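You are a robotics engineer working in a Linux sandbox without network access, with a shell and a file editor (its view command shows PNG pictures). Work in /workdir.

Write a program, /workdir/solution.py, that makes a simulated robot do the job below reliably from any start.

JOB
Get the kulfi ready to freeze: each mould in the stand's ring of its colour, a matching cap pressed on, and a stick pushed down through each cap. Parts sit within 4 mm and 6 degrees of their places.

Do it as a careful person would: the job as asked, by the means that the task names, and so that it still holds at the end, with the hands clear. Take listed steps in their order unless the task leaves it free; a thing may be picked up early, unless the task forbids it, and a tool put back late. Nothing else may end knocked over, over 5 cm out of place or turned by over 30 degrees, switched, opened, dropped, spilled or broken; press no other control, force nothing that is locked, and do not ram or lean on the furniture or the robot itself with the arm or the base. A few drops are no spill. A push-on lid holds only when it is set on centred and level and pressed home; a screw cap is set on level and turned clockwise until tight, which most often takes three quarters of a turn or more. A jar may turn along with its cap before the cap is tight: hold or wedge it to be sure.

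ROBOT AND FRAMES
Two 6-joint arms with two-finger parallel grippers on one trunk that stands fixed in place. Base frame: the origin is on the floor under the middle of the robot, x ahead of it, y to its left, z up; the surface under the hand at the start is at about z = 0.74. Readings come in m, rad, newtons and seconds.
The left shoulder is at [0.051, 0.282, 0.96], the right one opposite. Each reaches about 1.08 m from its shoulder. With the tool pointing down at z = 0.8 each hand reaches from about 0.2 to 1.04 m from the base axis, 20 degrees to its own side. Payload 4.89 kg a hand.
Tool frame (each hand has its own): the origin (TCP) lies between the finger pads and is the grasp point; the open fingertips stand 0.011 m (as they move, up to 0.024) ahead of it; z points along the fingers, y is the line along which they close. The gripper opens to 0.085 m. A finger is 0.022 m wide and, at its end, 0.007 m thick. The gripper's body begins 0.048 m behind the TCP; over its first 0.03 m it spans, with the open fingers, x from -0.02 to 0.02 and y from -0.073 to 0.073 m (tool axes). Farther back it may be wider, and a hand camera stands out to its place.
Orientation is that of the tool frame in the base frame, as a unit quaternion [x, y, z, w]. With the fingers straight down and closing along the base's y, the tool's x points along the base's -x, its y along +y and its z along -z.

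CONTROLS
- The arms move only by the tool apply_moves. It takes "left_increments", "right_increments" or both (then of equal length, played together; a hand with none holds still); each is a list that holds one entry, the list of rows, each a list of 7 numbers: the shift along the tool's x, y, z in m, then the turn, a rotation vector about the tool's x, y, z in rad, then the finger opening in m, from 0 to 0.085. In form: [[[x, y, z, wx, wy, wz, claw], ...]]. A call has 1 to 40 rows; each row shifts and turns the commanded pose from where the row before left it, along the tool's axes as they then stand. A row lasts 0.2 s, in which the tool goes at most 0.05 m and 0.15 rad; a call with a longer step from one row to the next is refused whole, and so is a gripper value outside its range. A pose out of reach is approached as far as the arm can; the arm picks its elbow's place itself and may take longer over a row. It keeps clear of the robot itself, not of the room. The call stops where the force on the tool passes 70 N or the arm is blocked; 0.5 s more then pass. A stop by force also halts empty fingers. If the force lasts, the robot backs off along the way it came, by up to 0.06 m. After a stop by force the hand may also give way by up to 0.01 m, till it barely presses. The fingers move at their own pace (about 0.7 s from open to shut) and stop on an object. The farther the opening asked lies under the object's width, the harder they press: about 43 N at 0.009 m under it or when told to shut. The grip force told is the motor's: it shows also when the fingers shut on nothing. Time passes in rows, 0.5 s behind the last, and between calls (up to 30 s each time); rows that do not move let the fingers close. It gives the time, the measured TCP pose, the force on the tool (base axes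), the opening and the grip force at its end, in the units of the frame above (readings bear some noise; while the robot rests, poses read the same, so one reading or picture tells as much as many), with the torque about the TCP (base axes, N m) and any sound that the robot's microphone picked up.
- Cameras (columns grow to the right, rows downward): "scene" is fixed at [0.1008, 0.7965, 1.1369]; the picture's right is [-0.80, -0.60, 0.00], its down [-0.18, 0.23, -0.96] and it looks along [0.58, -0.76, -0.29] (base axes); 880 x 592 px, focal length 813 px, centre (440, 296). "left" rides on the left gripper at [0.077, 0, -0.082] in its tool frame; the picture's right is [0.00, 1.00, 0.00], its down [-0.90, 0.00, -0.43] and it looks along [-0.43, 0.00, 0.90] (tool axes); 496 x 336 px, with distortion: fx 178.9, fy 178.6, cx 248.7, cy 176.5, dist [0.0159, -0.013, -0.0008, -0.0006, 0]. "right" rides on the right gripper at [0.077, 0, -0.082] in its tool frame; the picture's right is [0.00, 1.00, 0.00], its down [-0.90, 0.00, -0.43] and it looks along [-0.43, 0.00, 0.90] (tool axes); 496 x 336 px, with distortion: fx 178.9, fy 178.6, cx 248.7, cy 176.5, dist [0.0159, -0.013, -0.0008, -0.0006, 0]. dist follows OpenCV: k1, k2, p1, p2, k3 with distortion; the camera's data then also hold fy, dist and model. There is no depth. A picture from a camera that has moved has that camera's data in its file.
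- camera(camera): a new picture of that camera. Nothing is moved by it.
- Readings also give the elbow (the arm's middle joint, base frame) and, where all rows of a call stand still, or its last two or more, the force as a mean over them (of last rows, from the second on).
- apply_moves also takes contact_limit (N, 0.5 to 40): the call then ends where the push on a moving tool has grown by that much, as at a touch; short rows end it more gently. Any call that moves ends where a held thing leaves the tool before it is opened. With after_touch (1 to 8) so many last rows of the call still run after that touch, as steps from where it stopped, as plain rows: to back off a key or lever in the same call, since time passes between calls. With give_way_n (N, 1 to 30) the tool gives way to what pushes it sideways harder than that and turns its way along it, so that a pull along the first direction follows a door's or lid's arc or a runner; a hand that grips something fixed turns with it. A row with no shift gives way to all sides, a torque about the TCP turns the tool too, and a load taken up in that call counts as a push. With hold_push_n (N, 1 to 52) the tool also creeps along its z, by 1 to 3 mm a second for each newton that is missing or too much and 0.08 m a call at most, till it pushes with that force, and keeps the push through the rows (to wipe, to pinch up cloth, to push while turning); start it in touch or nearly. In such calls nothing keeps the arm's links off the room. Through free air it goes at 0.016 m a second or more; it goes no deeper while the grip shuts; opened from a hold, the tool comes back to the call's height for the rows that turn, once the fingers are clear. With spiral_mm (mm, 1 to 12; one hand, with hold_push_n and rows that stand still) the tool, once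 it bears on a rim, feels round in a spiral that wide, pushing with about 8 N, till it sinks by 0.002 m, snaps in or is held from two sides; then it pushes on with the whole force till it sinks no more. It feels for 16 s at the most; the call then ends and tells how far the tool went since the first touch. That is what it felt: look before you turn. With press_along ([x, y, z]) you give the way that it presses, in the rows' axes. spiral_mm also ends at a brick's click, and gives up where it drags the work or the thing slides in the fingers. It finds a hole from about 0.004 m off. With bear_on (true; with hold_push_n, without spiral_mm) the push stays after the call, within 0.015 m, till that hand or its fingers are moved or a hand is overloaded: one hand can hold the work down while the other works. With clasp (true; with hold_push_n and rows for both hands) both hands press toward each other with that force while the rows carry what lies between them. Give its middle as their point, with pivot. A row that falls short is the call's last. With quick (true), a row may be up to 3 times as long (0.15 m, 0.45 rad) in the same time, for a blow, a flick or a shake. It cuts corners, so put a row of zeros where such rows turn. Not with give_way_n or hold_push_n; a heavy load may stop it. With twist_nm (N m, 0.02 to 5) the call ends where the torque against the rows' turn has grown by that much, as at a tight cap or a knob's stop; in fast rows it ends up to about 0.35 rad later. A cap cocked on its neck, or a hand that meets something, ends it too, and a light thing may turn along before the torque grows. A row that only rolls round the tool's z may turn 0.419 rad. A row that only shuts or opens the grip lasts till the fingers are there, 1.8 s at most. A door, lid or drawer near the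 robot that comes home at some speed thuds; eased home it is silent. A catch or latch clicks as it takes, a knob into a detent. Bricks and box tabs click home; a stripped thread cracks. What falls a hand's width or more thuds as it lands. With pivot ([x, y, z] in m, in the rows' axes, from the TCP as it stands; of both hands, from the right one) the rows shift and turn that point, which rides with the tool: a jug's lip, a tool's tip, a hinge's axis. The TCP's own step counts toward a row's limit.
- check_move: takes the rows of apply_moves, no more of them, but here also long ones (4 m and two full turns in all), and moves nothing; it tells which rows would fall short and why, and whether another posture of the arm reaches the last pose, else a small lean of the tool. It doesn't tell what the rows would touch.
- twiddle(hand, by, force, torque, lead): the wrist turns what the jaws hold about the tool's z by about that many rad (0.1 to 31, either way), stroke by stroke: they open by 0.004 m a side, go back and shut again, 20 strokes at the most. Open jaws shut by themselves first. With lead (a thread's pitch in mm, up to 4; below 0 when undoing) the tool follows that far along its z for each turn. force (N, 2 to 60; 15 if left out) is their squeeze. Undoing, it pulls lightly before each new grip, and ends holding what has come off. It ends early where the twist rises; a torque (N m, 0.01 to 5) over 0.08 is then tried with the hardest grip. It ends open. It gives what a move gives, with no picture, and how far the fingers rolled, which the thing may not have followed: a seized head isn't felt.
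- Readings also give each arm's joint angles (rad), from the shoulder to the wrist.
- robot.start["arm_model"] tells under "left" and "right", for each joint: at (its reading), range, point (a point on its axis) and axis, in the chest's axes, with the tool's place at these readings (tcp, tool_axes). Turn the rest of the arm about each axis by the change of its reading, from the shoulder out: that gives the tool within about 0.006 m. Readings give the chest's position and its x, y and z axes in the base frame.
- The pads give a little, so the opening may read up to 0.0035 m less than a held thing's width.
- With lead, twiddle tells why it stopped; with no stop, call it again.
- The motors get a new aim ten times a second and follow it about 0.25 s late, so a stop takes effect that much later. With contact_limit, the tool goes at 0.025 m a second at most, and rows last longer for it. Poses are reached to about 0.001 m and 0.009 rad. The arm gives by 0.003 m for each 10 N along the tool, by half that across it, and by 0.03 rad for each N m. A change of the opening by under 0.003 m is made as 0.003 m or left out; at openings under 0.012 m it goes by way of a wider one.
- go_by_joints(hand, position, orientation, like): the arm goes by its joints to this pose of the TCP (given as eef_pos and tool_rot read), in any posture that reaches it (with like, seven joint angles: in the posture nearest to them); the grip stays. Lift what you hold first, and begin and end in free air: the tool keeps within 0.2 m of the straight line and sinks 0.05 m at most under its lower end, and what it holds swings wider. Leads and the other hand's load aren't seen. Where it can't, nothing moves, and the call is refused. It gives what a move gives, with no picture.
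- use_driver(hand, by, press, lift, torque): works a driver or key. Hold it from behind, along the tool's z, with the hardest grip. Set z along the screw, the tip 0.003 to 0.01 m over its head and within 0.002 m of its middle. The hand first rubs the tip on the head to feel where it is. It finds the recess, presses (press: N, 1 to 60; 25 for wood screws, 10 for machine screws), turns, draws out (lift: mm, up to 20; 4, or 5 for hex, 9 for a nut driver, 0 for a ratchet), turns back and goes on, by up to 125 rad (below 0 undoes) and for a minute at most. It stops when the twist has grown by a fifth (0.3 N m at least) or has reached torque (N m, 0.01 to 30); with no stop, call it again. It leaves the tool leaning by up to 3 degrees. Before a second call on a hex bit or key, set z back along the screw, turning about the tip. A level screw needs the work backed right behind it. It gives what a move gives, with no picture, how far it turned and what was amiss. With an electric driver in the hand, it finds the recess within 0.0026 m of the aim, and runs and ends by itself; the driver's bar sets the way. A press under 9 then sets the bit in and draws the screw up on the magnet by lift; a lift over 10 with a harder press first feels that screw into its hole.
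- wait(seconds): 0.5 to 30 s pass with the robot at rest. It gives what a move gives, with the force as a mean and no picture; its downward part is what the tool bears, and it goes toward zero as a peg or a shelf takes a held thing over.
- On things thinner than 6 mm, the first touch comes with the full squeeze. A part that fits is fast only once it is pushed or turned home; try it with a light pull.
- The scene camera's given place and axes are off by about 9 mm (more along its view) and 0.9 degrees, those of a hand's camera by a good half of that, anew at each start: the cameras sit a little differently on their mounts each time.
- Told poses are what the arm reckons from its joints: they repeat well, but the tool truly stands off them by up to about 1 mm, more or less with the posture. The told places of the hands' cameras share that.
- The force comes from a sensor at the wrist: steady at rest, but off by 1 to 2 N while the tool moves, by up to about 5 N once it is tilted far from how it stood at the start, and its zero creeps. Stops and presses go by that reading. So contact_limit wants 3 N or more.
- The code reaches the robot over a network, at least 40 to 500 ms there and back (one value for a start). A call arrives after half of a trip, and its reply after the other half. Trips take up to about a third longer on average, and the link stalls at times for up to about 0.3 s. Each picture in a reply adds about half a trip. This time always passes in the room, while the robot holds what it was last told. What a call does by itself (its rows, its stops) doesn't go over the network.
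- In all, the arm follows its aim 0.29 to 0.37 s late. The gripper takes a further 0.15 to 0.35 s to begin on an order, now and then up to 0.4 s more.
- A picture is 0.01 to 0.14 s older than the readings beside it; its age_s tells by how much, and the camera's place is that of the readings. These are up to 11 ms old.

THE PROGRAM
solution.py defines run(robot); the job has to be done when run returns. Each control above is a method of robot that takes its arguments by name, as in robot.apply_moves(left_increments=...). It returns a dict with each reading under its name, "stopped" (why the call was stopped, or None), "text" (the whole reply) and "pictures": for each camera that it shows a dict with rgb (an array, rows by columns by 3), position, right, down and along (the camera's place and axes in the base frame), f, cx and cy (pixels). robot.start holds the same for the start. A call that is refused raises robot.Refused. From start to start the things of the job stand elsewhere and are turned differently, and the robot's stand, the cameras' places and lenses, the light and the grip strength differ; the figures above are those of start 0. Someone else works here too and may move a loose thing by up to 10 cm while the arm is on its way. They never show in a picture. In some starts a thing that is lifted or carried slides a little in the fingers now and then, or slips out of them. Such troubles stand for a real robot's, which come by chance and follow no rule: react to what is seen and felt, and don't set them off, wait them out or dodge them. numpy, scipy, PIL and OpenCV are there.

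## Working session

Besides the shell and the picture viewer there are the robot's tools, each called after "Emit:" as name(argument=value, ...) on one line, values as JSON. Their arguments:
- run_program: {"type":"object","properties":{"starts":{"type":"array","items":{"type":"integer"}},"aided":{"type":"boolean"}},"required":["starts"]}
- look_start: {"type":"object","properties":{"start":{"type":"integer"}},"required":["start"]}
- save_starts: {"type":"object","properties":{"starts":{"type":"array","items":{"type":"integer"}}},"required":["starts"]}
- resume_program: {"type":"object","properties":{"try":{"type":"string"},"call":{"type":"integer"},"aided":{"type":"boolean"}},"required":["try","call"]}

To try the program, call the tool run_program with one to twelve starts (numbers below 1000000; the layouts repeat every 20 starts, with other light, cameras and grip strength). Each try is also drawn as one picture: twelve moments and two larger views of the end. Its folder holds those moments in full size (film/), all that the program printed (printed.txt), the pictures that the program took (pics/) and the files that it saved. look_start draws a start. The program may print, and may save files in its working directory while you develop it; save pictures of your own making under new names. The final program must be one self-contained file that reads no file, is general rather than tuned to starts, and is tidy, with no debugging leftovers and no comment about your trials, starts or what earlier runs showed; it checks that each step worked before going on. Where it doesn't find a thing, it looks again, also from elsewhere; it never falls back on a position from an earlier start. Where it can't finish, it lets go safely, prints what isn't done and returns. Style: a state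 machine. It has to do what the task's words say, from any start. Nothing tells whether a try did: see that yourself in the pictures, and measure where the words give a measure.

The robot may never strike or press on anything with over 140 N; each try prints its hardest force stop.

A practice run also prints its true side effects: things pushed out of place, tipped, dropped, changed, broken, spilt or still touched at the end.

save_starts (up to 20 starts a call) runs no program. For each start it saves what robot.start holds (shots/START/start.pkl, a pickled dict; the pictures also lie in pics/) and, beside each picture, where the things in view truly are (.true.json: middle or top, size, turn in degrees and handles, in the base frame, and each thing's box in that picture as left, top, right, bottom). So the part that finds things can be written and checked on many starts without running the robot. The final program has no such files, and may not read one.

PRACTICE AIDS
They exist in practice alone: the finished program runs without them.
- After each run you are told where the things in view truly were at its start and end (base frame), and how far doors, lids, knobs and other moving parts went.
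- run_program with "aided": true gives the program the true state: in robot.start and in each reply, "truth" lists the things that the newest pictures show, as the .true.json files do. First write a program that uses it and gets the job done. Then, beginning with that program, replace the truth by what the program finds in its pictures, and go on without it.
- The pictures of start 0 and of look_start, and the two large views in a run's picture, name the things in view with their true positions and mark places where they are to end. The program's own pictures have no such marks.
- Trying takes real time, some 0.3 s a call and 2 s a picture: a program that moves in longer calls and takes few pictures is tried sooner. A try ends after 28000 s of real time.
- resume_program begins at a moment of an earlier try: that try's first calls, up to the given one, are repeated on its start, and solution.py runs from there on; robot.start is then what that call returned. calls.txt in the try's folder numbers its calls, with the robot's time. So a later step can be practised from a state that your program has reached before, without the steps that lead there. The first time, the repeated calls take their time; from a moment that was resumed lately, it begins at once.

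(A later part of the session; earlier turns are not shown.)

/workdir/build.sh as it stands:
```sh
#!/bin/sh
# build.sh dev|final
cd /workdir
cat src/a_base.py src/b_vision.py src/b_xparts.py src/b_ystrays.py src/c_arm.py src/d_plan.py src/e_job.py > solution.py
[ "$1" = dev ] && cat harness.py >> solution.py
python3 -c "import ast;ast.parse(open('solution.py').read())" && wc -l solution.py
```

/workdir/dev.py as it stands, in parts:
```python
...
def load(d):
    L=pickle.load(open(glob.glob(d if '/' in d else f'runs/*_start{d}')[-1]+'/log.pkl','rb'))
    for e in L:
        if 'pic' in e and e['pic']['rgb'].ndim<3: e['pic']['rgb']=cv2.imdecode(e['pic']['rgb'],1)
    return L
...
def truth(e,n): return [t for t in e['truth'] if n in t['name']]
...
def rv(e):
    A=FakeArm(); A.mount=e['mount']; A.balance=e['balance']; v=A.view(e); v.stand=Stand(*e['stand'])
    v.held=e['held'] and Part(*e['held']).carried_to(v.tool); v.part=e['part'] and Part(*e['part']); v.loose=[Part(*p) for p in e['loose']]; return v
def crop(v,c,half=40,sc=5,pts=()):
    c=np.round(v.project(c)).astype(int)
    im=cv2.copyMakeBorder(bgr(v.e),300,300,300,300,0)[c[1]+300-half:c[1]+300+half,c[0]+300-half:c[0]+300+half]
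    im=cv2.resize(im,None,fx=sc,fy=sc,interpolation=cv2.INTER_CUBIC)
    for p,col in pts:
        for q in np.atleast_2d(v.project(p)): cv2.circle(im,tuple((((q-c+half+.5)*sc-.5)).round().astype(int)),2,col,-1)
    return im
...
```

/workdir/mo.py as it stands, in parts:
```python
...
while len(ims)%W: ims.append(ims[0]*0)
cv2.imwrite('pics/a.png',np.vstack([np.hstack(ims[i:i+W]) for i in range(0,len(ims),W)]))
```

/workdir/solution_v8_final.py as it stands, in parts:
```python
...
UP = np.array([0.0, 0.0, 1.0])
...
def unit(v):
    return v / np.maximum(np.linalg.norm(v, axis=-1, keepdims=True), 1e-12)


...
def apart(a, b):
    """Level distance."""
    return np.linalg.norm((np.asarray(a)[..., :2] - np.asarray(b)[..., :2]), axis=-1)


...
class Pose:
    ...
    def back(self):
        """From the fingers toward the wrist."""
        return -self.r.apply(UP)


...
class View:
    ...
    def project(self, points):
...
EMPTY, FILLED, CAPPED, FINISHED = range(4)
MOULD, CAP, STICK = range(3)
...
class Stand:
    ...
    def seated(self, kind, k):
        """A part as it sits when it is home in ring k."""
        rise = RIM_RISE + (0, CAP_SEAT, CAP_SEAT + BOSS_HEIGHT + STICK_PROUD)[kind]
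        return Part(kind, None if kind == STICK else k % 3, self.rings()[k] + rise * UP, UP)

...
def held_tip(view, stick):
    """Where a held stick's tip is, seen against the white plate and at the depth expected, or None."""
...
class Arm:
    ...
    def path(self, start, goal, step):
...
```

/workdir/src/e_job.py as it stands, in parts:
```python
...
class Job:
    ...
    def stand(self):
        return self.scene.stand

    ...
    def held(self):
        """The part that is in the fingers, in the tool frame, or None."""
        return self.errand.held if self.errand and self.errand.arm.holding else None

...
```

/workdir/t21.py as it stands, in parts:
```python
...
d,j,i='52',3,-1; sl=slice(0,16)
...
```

Emit:
run_program(starts=[305,308], aided=true)

```text
start 305: the program ran to its end; ended at 2568 s after 1224 calls; force stops 0; side effects: none; picture: runs/027_start305/film.png
truly, at the start (base frame, m): round kulfi stand middle [0.688, 0.147, 0.79], turned -87.0 degrees; green kulfi mould middle [0.634, 0.465, 0.795], turned -86.0 degrees; kulfi stick middle [0.79, -0.05, 0.81], turned -90.0 degrees; orange kulfi mould middle [0.725, 0.397, 0.795], turned -86.0 degrees; kulfi stick middle [0.79, -0.086, 0.81], turned -90.0 degrees; pink kulfi mould middle [0.646, 0.315, 0.795], turned -86.0 degrees; kulfi stick middle [0.79, -0.122, 0.81], turned -90.0 degrees; green kulfi mould middle [0.64, 0.39, 0.795], turned -86.0 degrees; kulfi stick middle [0.79, -0.158, 0.81], turned -90.0 degrees; orange kulfi mould middle [0.73, 0.322, 0.795], turned -86.0 degrees; kulfi stick middle [0.79, -0.194, 0.81], turned -90.0 degrees; pink kulfi mould middle [0.719, 0.471, 0.795], turned -86.0 degrees; kulfi stick middle [0.79, -0.23, 0.81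], turned -90.0 degrees; green kulfi cap middle [0.837, -0.173, 0.755], turned 82.0 degrees; orange kulfi cap middle [0.718, -0.007, 0.755], turned 5.0 degrees; pink kulfi cap middle [0.792, 0.0, 0.754], turned 89.0 degrees
truly, at the end (base frame, m): round kulfi stand middle [0.701, 0.141, 0.79], turned -92.0 degrees; green kulfi mould middle [0.703, 0.203, 0.795], turned -100.0 degrees; kulfi stick middle [0.703, 0.203, 0.838], turned -49.0 degrees; orange kulfi mould middle [0.65, 0.175, 0.795], turned -102.0 degrees; kulfi stick middle [0.756, 0.169, 0.838], turned 150.0 degrees; pink kulfi mould middle [0.756, 0.169, 0.795], turned -72.0 degrees; kulfi stick middle [0.65, 0.174, 0.839], turned -146.0 degrees; green kulfi mould middle [0.698, 0.08, 0.795], turned -89.0 degrees; kulfi stick middle [0.697, 0.08, 0.838], turned -133.0 degrees; orange kulfi mould middle [0.754, 0.108, 0.795], turned 179.0 degrees; kulfi stick middle [0.644, 0.113, 0.838], turned -127.0 degrees; pink kulfi mould middle [0.645, 0.113, 0.795], turned -51.0 degrees; kulfi stick middle [0.754, 0.107, 0.839], turned 25.0 degrees; green kulfi cap middle [0.703, 0.203, 0.844], turned -104.0 degrees; orange kulfi cap middle [0.754, 0.108, 0.844], turned -88.0 degrees; pink kulfi cap middle [0.756, 0.169, 0.844], turned -178.0 degrees
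check: injected: check hindered
check: injected: check hindered
slip at [0.64 0.39 0.96]
grasp: the part slipped out of the left hand
check: injected: check hindered
check: injected: check hindered
check: injected: check hindered
check: injected: check hindered
injected: blind
check: the stick is not seen in its ring
push_stick: the stick missed the hole in the cap
push_stick: the stick missed the hole in the cap
carry: the held stick's tip is not to be seen
carry: the held stick's tip is not to be seen
carry: the held stick's tip is not to be seen
set_down: a goal is out of the left hand's reach
set_down: a goal is out of the left hand's reach
check: the stick is not seen in its ring
grasp: the fingers did not close on the stick
push_stick: the stick missed the hole in the cap
push_stick: the stick missed the hole in the cap
push_stick: the stick missed the hole in the cap
push_stick: the stick missed the hole in the cap
slip at [0.702 0.055 1.034]
carry: the part slipped out of the left hand
check: the stick is not seen in its ring
Done: six moulds seated, capped and given sticks.

start 308: the program ran to its end; ended at 1475 s after 698 calls; force stops 0; side effects: none; picture: runs/027_start308/film.png
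truly, at the start (base frame, m): round kulfi stand middle [0.617, 0.224, 0.79], turned -86.0 degrees; green kulfi mould middle [0.589, 0.568, 0.795], turned -90.0 degrees; kulfi stick middle [0.764, 0.049, 0.81], turned -92.0 degrees; orange kulfi mould middle [0.674, 0.494, 0.795], turned -90.0 degrees; kulfi stick middle [0.763, 0.013, 0.81], turned -92.0 degrees; pink kulfi mould middle [0.59, 0.418, 0.795], turned -90.0 degrees; kulfi stick middle [0.762, -0.023, 0.81], turned -92.0 degrees; green kulfi mould middle [0.589, 0.493, 0.795], turned -90.0 degrees; kulfi stick middle [0.762, -0.059, 0.81], turned -92.0 degrees; orange kulfi mould middle [0.675, 0.419, 0.795], turned -90.0 degrees; kulfi stick middle [0.761, -0.095, 0.81], turned -92.0 degrees; pink kulfi mould middle [0.674, 0.569, 0.795], turned -90.0 degrees; kulfi stick middle [0.76, -0.131, 0.81], turned -92.0 degrees; green kulfi cap middle [0.571, -0.157, 0.756], turned 139.0 degrees; orange kulfi cap middle [0.681, 0.039, 0.758], turned 88.0 degrees; pink kulfi cap middle [0.563, -0.036, 0.758], turned 58.0 degrees
truly, at the end (base frame, m): round kulfi stand middle [0.614, 0.222, 0.79], turned -90.0 degrees; green kulfi mould middle [0.613, 0.284, 0.795], turned -179.0 degrees; kulfi stick middle [0.669, 0.254, 0.838], turned -35.0 degrees; orange kulfi mould middle [0.667, 0.191, 0.795], turned -90.0 degrees; kulfi stick middle [0.667, 0.192, 0.838], turned -36.0 degrees; pink kulfi mould middle [0.561, 0.192, 0.795], turned -57.0 degrees; kulfi stick middle [0.56, 0.254, 0.838], turned -18.0 degrees; green kulfi mould middle [0.613, 0.16, 0.795], turned -140.0 degrees; kulfi stick middle [0.56, 0.192, 0.838], turned -22.0 degrees; orange kulfi mould middle [0.56, 0.254, 0.795], turned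 -27.0 degrees; kulfi stick middle [0.613, 0.161, 0.838], turned -35.0 degrees; pink kulfi mould middle [0.669, 0.254, 0.795], turned -152.0 degrees; kulfi stick middle [0.612, 0.284, 0.838], turned -67.0 degrees; green kulfi cap middle [0.613, 0.16, 0.844], turned 54.0 degrees; orange kulfi cap middle [0.56, 0.254, 0.844], turned 179.0 degrees; pink kulfi cap middle [0.561, 0.192, 0.844], turned 159.0 degrees
check: injected: check hindered
check: injected: check hindered
check: injected: check hindered
check: injected: check hindered
grasp: the fingers did not come down round the green cap as expected
check: injected: check hindered
check: injected: check hindered
injected: blind
check: the stick is not seen in its ring
Done: six moulds seated, capped and given sticks.
```

```bash
cd /workdir; awk '/^PUSH_STICK/{n++} n>=3' runs/027_start305/log.txt | grep -E "^[A-Z!]|choose|measure_held|held_tip|feel|aim_at|enter|SLIP|shaft_cover|grip" | grep -v "^STUDY" | cut -c1-170 | sed -n 1,150p
```

```text
PUSH_STICK t 1016 call 506
    feel False [0.6333 0.1739 0.9768] left [-0.7 -1.0 -0.3] F [-0.9  0.5  0.6]
    feel False [0.6339 0.1747 0.9706] left [-0.8 -1.1 -0.5] F [-0.3  0.1  0.6]
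    feel True [0.6335 0.1741 0.8905] left [-1.2 -1.7 11.4] F [-0.4  0.9  0.7]
    grip 0.02 0.02 0.1
CHECK t 1034 call 513
SURVEY t 1034 call 513
SEARCH t 1057 call 530
    enter stick mid [ 0.794 -0.088  0.811] axis [0. 0. 1.] tilt 0 err [4.0 -2.0 0.8] ttilt 0
    enter stick mid [ 0.794 -0.088  0.811] axis [0. 0. 1.] tilt 0 err [4.0 -2.0 0.8] ttilt 0
CHOOSE t 1239 call 609
    choose left stick mid [ 0.79  -0.048  0.811] axis [0. 0. 1.] tilt 0 err [0.0 2.0 0.8] ttilt 0 ring 1 lean 0.2 depth 0.015 shut 0  back [-0.0912  0.1765  0.9801]
EXAMINE t 1239 call 609
GRASP t 1253 call 613
    feel False [ 0.7893 -0.0492  0.8932] left [-0.6 0.3 0.0] F [0.2 0.4 0.2]
    feel False [ 0.7893 -0.0492  0.8932] left [-0.6 0.3 0.0] F [0.2 0.4 0.2]
    feel False [ 0.7891 -0.0492  0.8631] left [-1.4 0.5 -0.1] F [ 0.6  0.4 -0.1]
    grip 0 0.0059 43.3
CARRY t 1270 call 618
    held_tip d [1.1 0.0 -0.2]
    measure_held [-3.7 -0.0 -9.6] [22.1 0.0 112.7] w 0.0059 err [0.4 -0.6 0.3] ttilt 0
    aim_at stick mid [0.689 0.207 0.839] axis [0. 0. 1.] tilt 0  back [-0.1957  0.0667  0.9784]
PUSH_STICK t 1273 call 620
    feel False [0.6866 0.2067 0.9782] left [-0.8 -0.5 0.8] F [ 0.8  0.4 -0.5]
    feel False [0.6865 0.2065 0.9724] left [-1.0 -0.8 1.0] F [ 0.7  0.9 -0.3]
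    feel True [0.6874 0.2066 0.8912] left [-0.1 -0.7 11.8] F [ 0.2  0.7 -0.3]
    grip 0.02 0.02 0
CHECK t 1291 call 626
    shaft_cover 1.00
CHOOSE t 1293 call 628
    choose left stick mid [ 0.79  -0.23   0.811] axis [0. 0. 1.] tilt 0 err [0.0 0.0 0.8] ttilt 0 ring 0 lean 0.6 depth 0.015 shut 0  back [-0.4217  0.3755  0.8253]
EXAMINE t 1293 call 628
GRASP t 1302 call 633
    feel False [ 0.7875 -0.2282  0.8924] left [0.4 -0.3 -0.0] F [-0.1  1.9  0.1]
    feel False [ 0.7875 -0.2282  0.8924] left [0.4 -0.3 -0.0] F [-0.1  1.9  0.1]
    feel False [ 0.7878 -0.2281  0.8624] left [1.1 -0.5 -0.0] F [ 0.3  1.7 -0.7]
    grip 0 0.0059 43
CARRY t 1318 call 638
    held_tip d [-1.3 -1.1 0.9]
    measure_held [-7.8 0.1 -7.9] [61.5 -1.1 96.2] w 0.0059 err [0.1 0.2 0.4] ttilt 0
    aim_at stick mid [0.742 0.176 0.839] axis [0. 0. 1.] tilt 0  back [-0.5249  0.1782  0.8323]
PUSH_STICK t 1322 call 640
    feel False [0.7417 0.1761 0.9779] left [1.4 -0.2 1.2] F [ 0.4  2.1 -0.7]
    feel False [0.7399 0.1759 0.9723] left [1.6 0.0 1.6] F [ 0.1  1.7 -0.4]
    feel True [0.7401 0.1764 0.9658] left [1.8 0.5 87.1] F [ 0.   1.9 -1.2]
    feel True [0.7448 0.1905 0.961 ] left [1.4 0.5 11.1] F [0.4 1.5 0.5]
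!! Setback('the stick missed the hole in the cap')
RECOVER t 1336 call 646
CARRY t 1338 call 647
    held_tip d [-6.3 0.3 4.2]
    measure_held [-6.7 0.1 -8.1] [55.3 -0.7 100.5] w 0.0059 err [3.1 -1.4 0.2] ttilt 0
    aim_at stick mid [0.741 0.176 0.839] axis [0. 0. 1.] tilt 0  back [-0.469   0.1615  0.8683]
PUSH_STICK t 1341 call 649
    feel False [0.7414 0.1775 0.9777] left [1.8 0.8 0.5] F [ 0.3  1.8 -0.4]
    feel False [0.7398 0.1754 0.9718] left [1.8 -0.1 0.6] F [ 0.6  2.1 -0.8]
    feel True [0.74   0.1762 0.9609] left [2.0 0.7 81.7] F [0.6 1.5 0. ]
    feel True [0.7412 0.1774 0.9609] left [-0.4 0.7 7.7] F [0.5 1.5 0.6]
    feel True [0.7401 0.1789 0.9608] left [-0.5 0.4 7.6] F [0.5 0.9 0.1]
    feel True [0.7387 0.1789 0.9606] left [0.1 0.4 7.4] F [ 0.5  1.  -0.1]
    feel True [0.7372 0.1769 0.9607] left [-0.4 0.2 7.5] F [ 0.9  1.  -0.3]
    feel True [0.738  0.1749 0.961 ] left [-0.6 -0.1 7.8] F [0.4 1.7 0.3]
    feel True [0.7411 0.1742 0.9609] left [0.5 -0.8 7.7] F [0.9 1.5 0.4]
    feel True [0.7432 0.1768 0.9607] left [-0.4 0.1 7.5] F [0.6 1.3 0.4]
    feel True [0.7432 0.179  0.9605] left [0.4 -0.1 7.3] F [0.4 1.3 0.2]
    feel True [0.7401 0.1805 0.9607] left [-0.7 -0.0 7.5] F [0.7 1.9 0.5]
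    feel True [0.7378 0.1805 0.9607] left [-0.6 -0.0 7.5] F [-0.1  1.3 -0.4]
    feel True [0.7363 0.1792 0.9604] left [-0.1 0.1 7.2] F [ 0.5  1.4 -0.2]
    feel True [0.7353 0.1768 0.9606] left [-0.3 0.1 7.4] F [0.1 1.  0.3]
    feel True [0.7354 0.1742 0.9604] left [-1.0 -0.2 7.2] F [ 0.7  1.3 -0.2]
    feel True [0.7376 0.1734 0.9606] left [-0.8 0.5 7.4] F [0.7 1.5 0.7]
    feel True [0.7398 0.1726 0.9605] left [-1.0 -0.3 7.3] F [0.  1.5 0.2]
    feel True [0.7436 0.1742 0.9603] left [0.8 -0.2 7.1] F [0.4 1.  0. ]
!! Setback('the stick missed the hole in the cap')
RECOVER t 1413 call 688
CARRY t 1415 call 689
    held_tip d [-10.6 0.3 6.1]
    measure_held [-4.9 0.0 -8.2] [44.7 -0.4 106.5] w 0.0059 err [9.1 -2.9 0.4] ttilt 2
    held_tip d [-8.2 -0.2 3.5]
    measure_held [-3.7 0.1 -8.3] [36.5 -0.6 110.1] w 0.0059 err [13.2 -5.1 0.5] ttilt 2
    held_tip None
!! Setback("the held stick's tip is not to be seen")
RECOVER t 1420 call 695
CARRY t 1421 call 696
    held_tip None
!! Setback("the held stick's tip is not to be seen")
RECOVER t 1422 call 698
CARRY t 1424 call 699
    held_tip None
!! Setback("the held stick's tip is not to be seen")
RECOVER t 1425 call 701
SET_DOWN t 1427 call 702
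    aim_at stick mid [ 0.789 -0.23   0.811] axis [0. 0. 1.] tilt 0  back [-0.2458  0.2122  0.9458]
!! Setback("a goal is out of the left hand's reach")
RECOVER t 1427 call 702
SET_DOWN t 1428 call 703
    aim_at stick mid [ 0.789 -0.23   0.811] axis [0. 0. 1.] tilt 0  back [-0.2458  0.2122  0.9458]
!! Setback("a goal is out of the left hand's reach")
RECOVER t 1428 call 703
    feel True [0.5602 0.1935 0.8539] left [2.0 0.6 113.7] F [0.7 1.7 0.2]
    grip 0.02 0.02 0.1
LOCATE t 1440 call 706
CHECK t 1442 call 708
    shaft_cover 0.00
    shaft_cover 0.00
SURVEY t 1450 call 713
SEARCH t 1472 call 731
    enter stick mid [0.555 0.165 0.745] axis [ 0.42 -0.91  0.  ] tilt 90 FALLEN err [-1.4 1.2 1.9] ttilt 90
    enter stick mid [0.555 0.165 0.745] axis [ 0.42 -0.91  0.  ] tilt 90 FALLEN err [-1.4 1.2 1.9] ttilt 90
    enter stick mid [0.555 0.165 0.745] axis [ 0.42 -0.91  0.  ] tilt 90 FALLEN err [-1.4 1.2 1.9] ttilt 90
    enter stick mid [0.555 0.165 0.745] axis [ 0.42 -0.91  0.  ] tilt 90 FALLEN err [-1.4 1.2 1.9] ttilt 90
    enter stick mid [0.306 0.611 0.743] axis [-0.02 -1.    0.  ] tilt 90 FALLEN 
CHOOSE t 1658 call 811
    choose left stick mid [0.306 0.611 0.743] axis [ 0.02  1.   -0.  ] tilt 90 FALLEN  ring 2 lean 0.75 depth 0.02 shut 0  back [0.0139 0.7324 0.6807]
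GRASP t 1658 call 811
    feel False [0.3083 0.6894 0.804 ] left [0.5 0.1 1.1] F [-0.3  1.8  0.3]
    feel False [0.308  0.6641 0.7802] left [0.7 0.4 1.1] F [-0.4  1.9 -0.2]
    feel True [0.3079 0.664  0.7646] left [1.4 0.8 11.5] F [-0.1  2.5  0.2]
    grip 0 0 36.4
!! Setback('the fingers did not close on the stick')
RECOVER t 1690 call 818
    grip 0.016 0.0159 0
LOCATE t 1695 call 820
SURVEY t 1700 call 823
SEARCH t 1722 call 841
    enter stick mid [0.555 0.163 0.744] axis [-0.42  0.91  0.02] tilt 89 FALLEN err [-0.7 -0.6 1.1] ttilt 90
    enter stick mid [0.555 0.163 0.744] axis [-0.42  0.91  0.02] tilt 89 FALLEN err [-0.7 -0.6 1.1] ttilt 90
CHOOSE t 1915 call 926
    choose left stick mid [0.555 0.163 0.744] axis [-0.42  0.91  0.02] tilt 89 FALLEN err [-0.7 -0.6 1.1] ttilt 90 ring 0 lean -1.15 depth 0.02 shut 0 RELAY back [-0.1632
GRASP t 1915 call 926
    feel False [0.5323 0.2144 0.8163] left [0.1 1.0 0.9] F [-0.1  1.9 -0.3]
    feel False [0.5383 0.2024 0.7843] left [0.4 1.3 1.1] F [ 0.2  1.8 -0.5]
    feel True [0.5377 0.2022 0.767 ] left [0.5 2.0 9.8] F [0.6 1.6 0.5]
    grip 0 0.0059 43.6
    feel False [0.5376 0.2023 0.7698] left [0.1 1.8 -0.8] F [ 0.4  1.6 -0.3]
    feel False [0.538  0.2006 0.8499] left [0.5 0.1 -0.7] F [-0.2  1.6 -0.9]
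SET_DOWN t 1953 call 935
    aim_at stick mid [0.482 0.05  0.749] axis [0. 1. 0.] tilt 90 FALLEN  back [0.     0.403  0.9152]
    feel True [0.4819 0.0943 0.7667] left [0.3 1.3 7.3] F [0.1 1.5 1.2]
    grip 0.016 0.0159 0
    enter stick mid [0.481 0.052 0.746] axis [-0.01 -1.    0.04] tilt 88 FALLEN err [0.3 0.3 2.7] ttilt 90
CHOOSE t 1990 call 951
    choose left stick mid [0.481 0.052 0.746] axis [-0.01 -1.    0.04] tilt 88 FALLEN err [0.3 0.3 2.7] ttilt 90 ring 2 lean 0.75 depth 0.02 shut 0  back [-0.0075 -0.7045
GRASP t 1990 call 951
    feel False [ 0.4799 -0.0233  0.8092] left [-0.6 0.2 0.5] F [-1.1 -0.5  0.4]
    feel False [0.4805 0.0019 0.7847] left [-0.3 0.7 0.8] F [-1.2 -0.6 -0.5]
    feel True [0.4809 0.0002 0.7652] left [-0.1 0.8 7.3] F [-1.4 -0.7  0.9]
    grip 0 0.0059 43
    feel False [0.4805 0.0003 0.7685] left [-0.4 0.4 -0.2] F [-1.1 -0.8  0.2]
    feel False [0.4803 0.0005 0.8487] left [-0.6 0.6 -0.0] F [-0.9 -0.4 -0.5]
CARRY t 2026 call 960
```

```bash
cd /workdir; sed -n 186,420p src/d_plan.py
```

```text
                       if (apart(under + length * way, self.stand.centre) > PLATE_RADIUS + 0.008).all()), 0.15)
        if length == 0 or (part.kind != CAP and part.tilt <= 0.7):
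            return []
        return [min(length, 0.02) * (way + 0.6 * UP)] + [(length - 0.02) * way] * int(length > 0.021)

    def push_lines(self, part, obstacles):
        """(cost, fingertip's start, shift) of the level pushes that slide a part toward more room."""
        body, floor = Obstacles(part.solids(), self.stand.table), max(part.lowest, self.stand.table)
        for way, stroke in product(level(bearing(part.axis) + np.arange(16) * np.pi / 8), (0.07, 0.04)):
            track = np.linspace(part.head, part.foot, 5) + np.linspace(0, stroke - 0.005, 7)[:, None, None] * way
            room = obstacles.distance(track)
            overhead = obstacles.distance(track * [1, 1, 0] + self.stand.centre[2] * UP).clip(max=0.05).mean(1)
            needed = np.minimum(room[0] - 0.002, part.drums()[0].radius / 2 + 0.003)
            if (room < needed).any() or overhead[-1] < overhead[0]:
                continue
            for share, gap in product((0.0, -0.42, 0.42), (0.016, 0.009)):
                offset = share * (part.head - part.foot)
                behind = part.middle + offset - np.outer(np.arange(0, 0.1, 0.002), way)
                start = np.append(behind[(body.distance(behind) > gap).argmax(), :2], floor + 0.002)
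                cost = 150 * (overhead[0] - overhead[-1] - gap) + 30 * abs(np.cross(offset, way)[2])
                yield cost + 3 * sum(apart(start, old) < 0.015 for old in self.nudged_from), start, stroke * way

    def behind_card(self, points):
        """Whether any of the points lies in the card or beyond it."""
        fronts = np.reshape(points, (-1, 1, 3)) - np.outer(np.arange(0, 0.4, 0.015), level(0.0))
        return bool(self.card) and Obstacles(self.card, self.stand.table).distance(fronts).min() == 0


# ------------------------------------------------------------------ planning

class Planner:
    """Chooses which hand takes which part, and how."""

    def __init__(self, scene, arms):
        self.scene, self.arms = scene, arms

    def cost(self, arm, part, hold, heading, obstacles, in_stand=False, leeway=0.0):
        """How awkward it is for this arm to hold the part where it is."""
        scene, (far, near, pose) = self.scene, hold.approach(part, heading)
        pad = [hold.pad[0], 0.0, hold.pad[1]]
        alike = [(old.r.inv() * pose.r).magnitude() < 0.3 for old in scene.failed_grasps
                 if np.linalg.norm(pose.outer(pad) - old.p) < 0.013]
        if pose.back[2] < np.cos(STEEPEST[part.kind]) or (part.fallen and any(alike)):
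            return IMPOSSIBLE
        held = part.held_at(pose)
        visits = [pose, pose.at_height(scene.height(held))] + [scene.lookout(arm, pose.r, held)] * in_stand
        spare = min(arm.spare(visit) for visit in visits)
        if spare < -leeway:
            return IMPOSSIBLE
        shifts = [np.zeros(3)]
        if part.fallen:
            descent = far.p - pose.p + np.outer(np.arange(7) * 0.02, UP)
            shifts = [0.005 * unit(near.p - pose.p), near.p - pose.p, *descent]
        middles, radii = arm.spheres(pose, hold.wide)
        room = obstacles.room(middles + np.array(shifts)[:, None], radii).min(0)
        if room.min() < 0.001:
            return IMPOSSIBLE
        cost = ((1 - room / 0.022).clip(0) ** 2).sum() + max(0, 1 - spare / 0.04) ** 2 + np.arccos(min(pose.back[2], 1))
        cost += 0.1 * (arm.heading(pose) - arm.outward(pose.p)) ** 2
        in_line = [abs(np.sin(heading - scene.stand.angle - k * np.pi / 3)) < 0.25
                   for k, stage in enumerate(scene.stand.stages) if stage == FINISHED and in_stand and hold.lean > 0.1]
        return cost + 2 * (len(alike) + sum(alike) + any(in_line))

    def best_heading(self, arm, part, hold, obstacles, even=False, **options):
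        """(cost, heading) of the best way round to use this hold; if `even`, with both fingers at one height."""
        headings = np.radians(np.arange(-180, 180, 180 if even else 15))
        headings += bearing(part.axis) if part.tilt > 0.3 else arm.outward(part.head)
        return min((self.cost(arm, part, hold, heading, obstacles, **options), heading) for heading in headings)

    def best_take(self, arm, part, hold):
        """(cost, heading, part) of the best way to take a part; either end of a fallen stick may serve as its head."""
        ends = [part] + [part.reversed()] * (part.fallen and part.kind == STICK)
        obstacles = self.scene.obstacles(part, self.scene.board_edges() if part.fallen else ())
        even = part.kind == STICK and part.tilt > 1.2
        takes = [(*self.best_heading(arm, end, hold, obstacles, even), end) for end in ends]
        return min(takes, key=lambda take: take[0])

    def best_put(self, arm, kind, k, hold, leeway=0.0):
        """(cost, heading) of the best way to put a part into ring k."""
        seated = self.scene.stand.seated(kind, k)
        return self.best_heading(arm, seated, hold, self.scene.obstacles(seated), in_stand=True, leeway=leeway)

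    def best_rest(self, arm, part, hold):
        """(cost, heading, place) of the best way to lay a part down, reckoned a little above a free spot."""
        spot, obstacles, rests = self.scene.free_spot(part) + 0.006 * UP, self.scene.obstacles(part), []
        for tilt, way, gap in RESTS[part.kind]:
            axis = Rotation.from_euler("ZY", [way, tilt], degrees=True).apply(UP)
            place = Part(part.kind, part.colour, axis * LENGTHS[part.kind] / 2, axis, bool(tilt))
            place = place.placed(place.head + spot + (gap - place.lowest) * UP, axis)
            cost, heading = self.best_heading(arm, place, hold, obstacles, even=0 < tilt < 180)
            rests.append((cost + 0.15 * tilt * (part.kind == CAP) + 60 * gap, heading, place))
        return min(rests, key=lambda rest: rest[0])

    def direct_errand(self, parts, holds, rings, busy, setbacks):
        """The easiest errand of a plan that serves as many rings as can be, or None."""
        costs, errands, kind = np.full((len(rings), len(parts)), IMPOSSIBLE), {}, parts[0].kind
        for arm, hold in product(self.arms, [hold for hold in holds if hold.final]):
            takes = [self.best_take(arm, part, hold) for part in parts]
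            for i, k in enumerate(rings):
                put = self.best_put(arm, kind, k, hold)[0] + (arm not in busy)
                for j, (take, heading, part) in enumerate(takes):
                    if part.colour in (None, k % 3) and take + put < costs[i, j]:
                        costs[i, j], errands[i, j] = take + put, Errand(arm, part, hold, heading, k)
        pairs = [pair for pair in zip(*linear_sum_assignment(costs)) if pair in errands]
        return errands.get(min(pairs, key=lambda pair: costs[pair] + setbacks[kind, rings[pair[0]]], default=None))

    def relay_errand(self, parts, holds, rings):
        """An errand that brings a part to a free spot, where it can be taken better, or None."""
        best, errand = IMPOSSIBLE, None
        for part, arm, hold in product(parts, self.arms, holds):
            wanted = [k for k in rings if part.colour in (None, k % 3)]
            if wanted and (part.fallen or (part.kind == CAP and apart(part.head, self.scene.free_spot(part)) > 0.12)):
                take, heading, end = self.best_take(arm, part, hold)
                if take < best and (cost := take + self.best_rest(arm, end, hold)[0]) < best:
                    best, errand = cost, Errand(arm, end, hold, heading, wanted[0], relay=True)
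        return errand

    def nudge_cost(self, nudge, others, everything):
        """How awkward a push is; the hand comes and goes along its own axis."""
        arm, _, start, shift = nudge
        visits = start, start.shifted(shift), start.shifted(0.04 * start.back).at_height(self.scene.height())
        if any(arm.spare(visit) < 0.003 for visit in visits):
            return IMPOSSIBLE
        middles, radii = arm.spheres(start, 0.0)
        lift = np.outer([0.002, 0.012, 0.025, 0.04], start.back)
        lift = np.concatenate([lift, lift[-1] + np.outer(np.arange(1, 7) * 0.02, UP)])[:, None]
        sweep = np.concatenate([np.linspace(lift[0], lift[0] + shift, 6), lift + shift])
        room = np.minimum(everything.room(middles + lift, radii).min(0), others.room(middles + sweep, radii).min(0))
        if room.min() < 0.001:
            return IMPOSSIBLE
        return 0.5 * ((1 - room / 0.015).clip(0) ** 2).sum() + 0.1 * (arm.heading(start) - arm.outward(start.p)) ** 2

    def best_nudge(self, parts):
        """The best push that brings one of these parts, which cannot be gripped, into the open, or None."""
        best, chosen, edges = IMPOSSIBLE / 2, None, self.scene.board_edges()
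        middles, radii = Arm.hand(0.0)
        attitudes = [attitude(k * np.pi / 6, 0.0, axis) for axis in directions(150)[-30:] for k in range(12)]
        hands = np.array([r.apply(middles) for r in attitudes])
        tips = np.array([min(hand - np.outer(radii, UP), key=lambda point: point[2]) for hand in hands])
        for part in parts:
            others, everything = self.scene.obstacles(part, edges), self.scene.obstacles(None, edges)
            for cost, tip, shift in sorted(self.scene.push_lines(part, others), key=lambda line: line[0]):
                if cost > best:
                    break
                fitting = np.flatnonzero(everything.room(hands + (tip - tips)[:, None], radii).min(1) > 0)
                for arm, k in product(self.arms, fitting):
                    nudge = Nudge(arm, part, Pose(tip - tips[k], attitudes[k]), shift)
                    if (total := cost + self.nudge_cost(nudge, others, everything)) < best:
                        best, chosen = total, nudge
        return chosen

    def next_errand(self, kind, rings, busy, setbacks):
        """What to do next: first the fallen parts, then those in a ring by chance, then the rest."""
        parts = [part for part in self.scene.loose if part.kind == kind]
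        upright = [part for part in parts if not part.fallen]
        lodgers = [part for part in upright if apart(part.head, self.scene.stand.centre) < PLATE_RADIUS]
        for group, holds in (([part for part in parts if part.fallen], FALLEN_HOLDS[kind]),
                             (lodgers, UPRIGHT_HOLDS[kind]), (upright, UPRIGHT_HOLDS[kind])):
            errand = group and (self.direct_errand(group, holds, rings, busy, setbacks)
                                or self.relay_errand(group, holds, rings))
            if errand:
                return errand
        return None
```

```bash
cd /workdir; cat > t58.py <<'E'
from dev import *
L=load('runs/027_start305'); ims=[]
for i,e in enumerate(L):
    if e['tag']=='carry' and e['held'] and e['held'][0]==STICK and e['t']>1260:
        v=rv(e); t=held_tip(v,v.held)
        T=min(truth(e,'kulfi stick'),key=lambda t:np.linalg.norm(np.array(t['centre'])-v.held.middle))
        print(i,round(e['t']),e['ring'],e['stand'][2],T['centre'],T['tilt'],v.held.middle)
        im=crop(v,v.held.foot,55,4,[(v.held.foot,(255,255,255))]+[(t,(0,255,0))]*(t is not None)); cv2.putText(im,'%d t%d'%(i,e['t']),(5,20),0,0.6,(0,0,255),2); ims.append(im)
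ims=ims[:16]; ims+=[np.zeros_like(ims[0])]*(-len(ims)%4)
cv2.imwrite('pics/a.png',np.vstack([np.hstack(ims[i:i+4]) for i in range(0,len(ims),4)]))
E
python t58.py
```

```text
173 1273 1 [2, 2, 2, 3, 3, 2] [0.64, 0.162, 0.98] 0 [0.6409 0.1612 0.9803]
177 1322 0 [2, 3, 2, 3, 3, 2] [0.617, 0.171, 0.98] 0 [0.6166 0.1719 0.9804]
178 1341 0 [2, 3, 2, 3, 3, 2] [0.614, 0.174, 0.979] 0 [0.6139 0.1736 0.9794]
179 1417 0 [2, 3, 2, 3, 3, 2] [0.6, 0.178, 0.98] 2 [0.604  0.1767 0.9803]
180 1418 0 [2, 3, 2, 3, 3, 2] [0.577, 0.186, 0.981] 2 [0.5866 0.1822 0.9809]
181 1420 0 [2, 3, 2, 3, 3, 2] [0.56, 0.193, 0.981] 2 [0.5723 0.1879 0.9817]
182 1422 0 [2, 3, 2, 3, 3, 2] [0.56, 0.193, 0.981] 2 [0.5723 0.1878 0.9819]
183 1425 0 [2, 3, 2, 3, 3, 2] [0.56, 0.193, 0.981] 2 [0.5723 0.1878 0.9819]
286 2032 2 [2, 3, 2, 3, 3, 2] [0.587, 0.191, 0.981] 2 [0.5888 0.1898 0.9812]
287 2048 2 [2, 3, 2, 3, 3, 2] [0.589, 0.187, 0.981] 2 [0.5914 0.1865 0.9814]
288 2119 2 [2, 3, 2, 3, 3, 2] [0.584, 0.185, 0.983] 9 [0.5904 0.1834 0.982 ]
289 2196 2 [2, 3, 2, 3, 3, 2] [0.59, 0.189, 0.983] 18 [0.6001 0.1842 0.9808]
290 2213 2 [2, 3, 2, 3, 3, 2] [0.596, 0.182, 0.983] 19 [0.6047 0.1793 0.9802]
325 2453 5 [2, 3, 3, 3, 3, 2] [0.66, 0.231, 0.979] 3 [0.658  0.2363 0.9809]
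326 2454 5 [2, 3, 3, 3, 3, 2] [0.646, 0.217, 0.98] 4 [0.643  0.2213 0.9812]
328 2519 0 [2, 3, 3, 3, 3, 3] [0.663, 0.034, 0.983] 1 [0.6635 0.0351 0.9827]
```

View /workdir/pics/a.png

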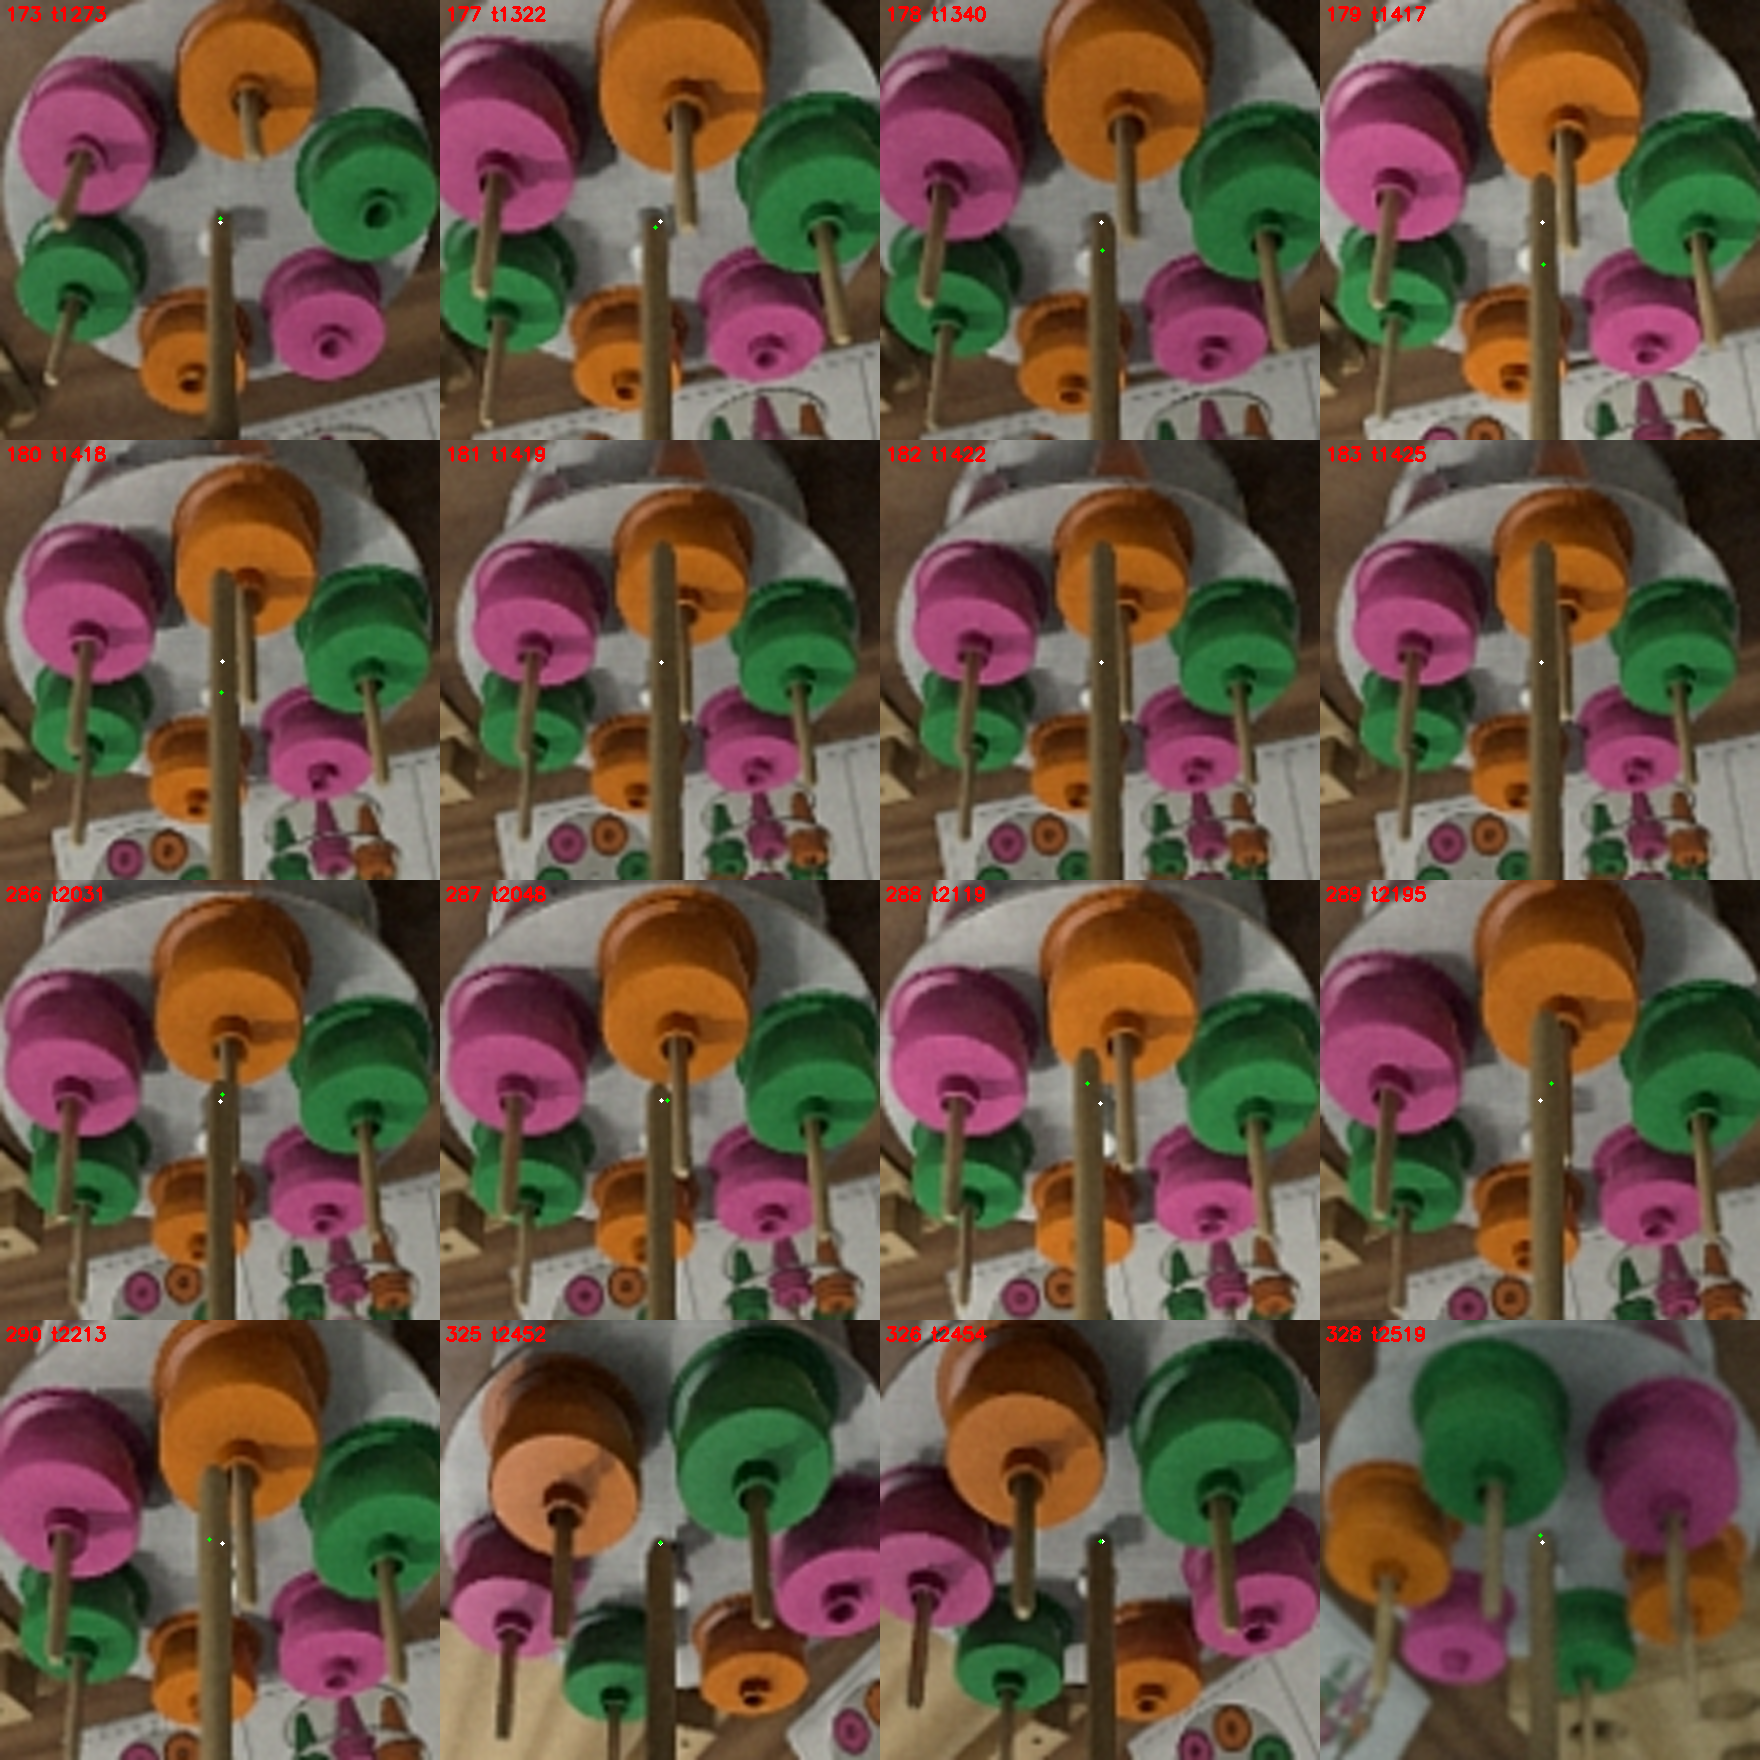

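```bash
cd /workdir; cat > t59.py <<'E'
from dev import *
from multiprocessing import Pool
def one(d):
    try: L=pickle.load(open(d+'/log.pkl','rb'))
    except Exception as x: return []
    out=[]
    for i,e in enumerate(L):
        if e.get('tag')!='carry' or not e.get('held') or e['held'][0]!=STICK or len(e['held'])<5: continue
        e['pic']['rgb']=cv2.imdecode(e['pic']['rgb'],1)
        v=rv(e); p=v.held
        seg=v.project(p.foot+np.linspace(0,0.012,5)[:,None]*p.axis); dist=99
        for k,s in enumerate(v.stand.stages):
            if s==FINISHED:
                q=v.project(v.stand.seated(STICK,k).head-np.linspace(0,0.04,20)[:,None]*UP)
                dist=min(dist,np.linalg.norm(seg[:,None]-q,axis=-1).min())
        t=held_tip(v,p); T=truth(e,'kulfi stick') if e['truth'] else []
        err=np.nan
        if t is not None and T:
            ax=unit(p.head-0.015*p.axis-t); c=t+0.0625*ax; err=min(apart(c,u['centre']) for u in T)*1000
        out.append((d[5:],i,dist,err,v.tool.back[2]))
    return out
D=[d for d in sorted(glob.glob('runs/0*')) if '018'<=d[5:8]<='026' and os.path.exists(d+'/log.pkl')]
with Pool(2) as P: R=sum(P.map(one,D),[])
print(len(D),len(R)); a=np.array([r[2] for r in R]); print(np.histogram(a,[0,3,6,9,12,15,20,30,100]))
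for r in R:
    if r[2]<11: print(r[0],r[1],np.round(r[2:],2))
E
python t59.py
```

```text
54 198
(array([  0,   0,   0,   0,   0,  11,  78, 109]), array([  0,   3,   6,   9,  12,  15,  20,  30, 100]))
```

```bash
cd /workdir; ./build.sh final; cp solution.py solution_v9_final.py; rm -rf src_v9; cp -r src src_v9; awk 'length>120' solution.py | wc -l; python -m pyflakes solution.py 2>&1 | head; grep -nE "open\(|pickle|truth|_n\(|inject" solution.py | head; grep -n "print(" solution.py; tail -5 solution.py
```

```text
2031 solution.py
0
python3.13: No module named pyflakes
1482:                print(f"{state.name.lower()}: {trouble}")
1502:        print("Not done: " + "; ".join(undone) if undone else "Done: six moulds seated, capped and given sticks.")
1956:            print(f"check: the {errand.part.name} is not seen in its ring")
        return State.DONE


def run(robot):
    Job(robot).run()
```

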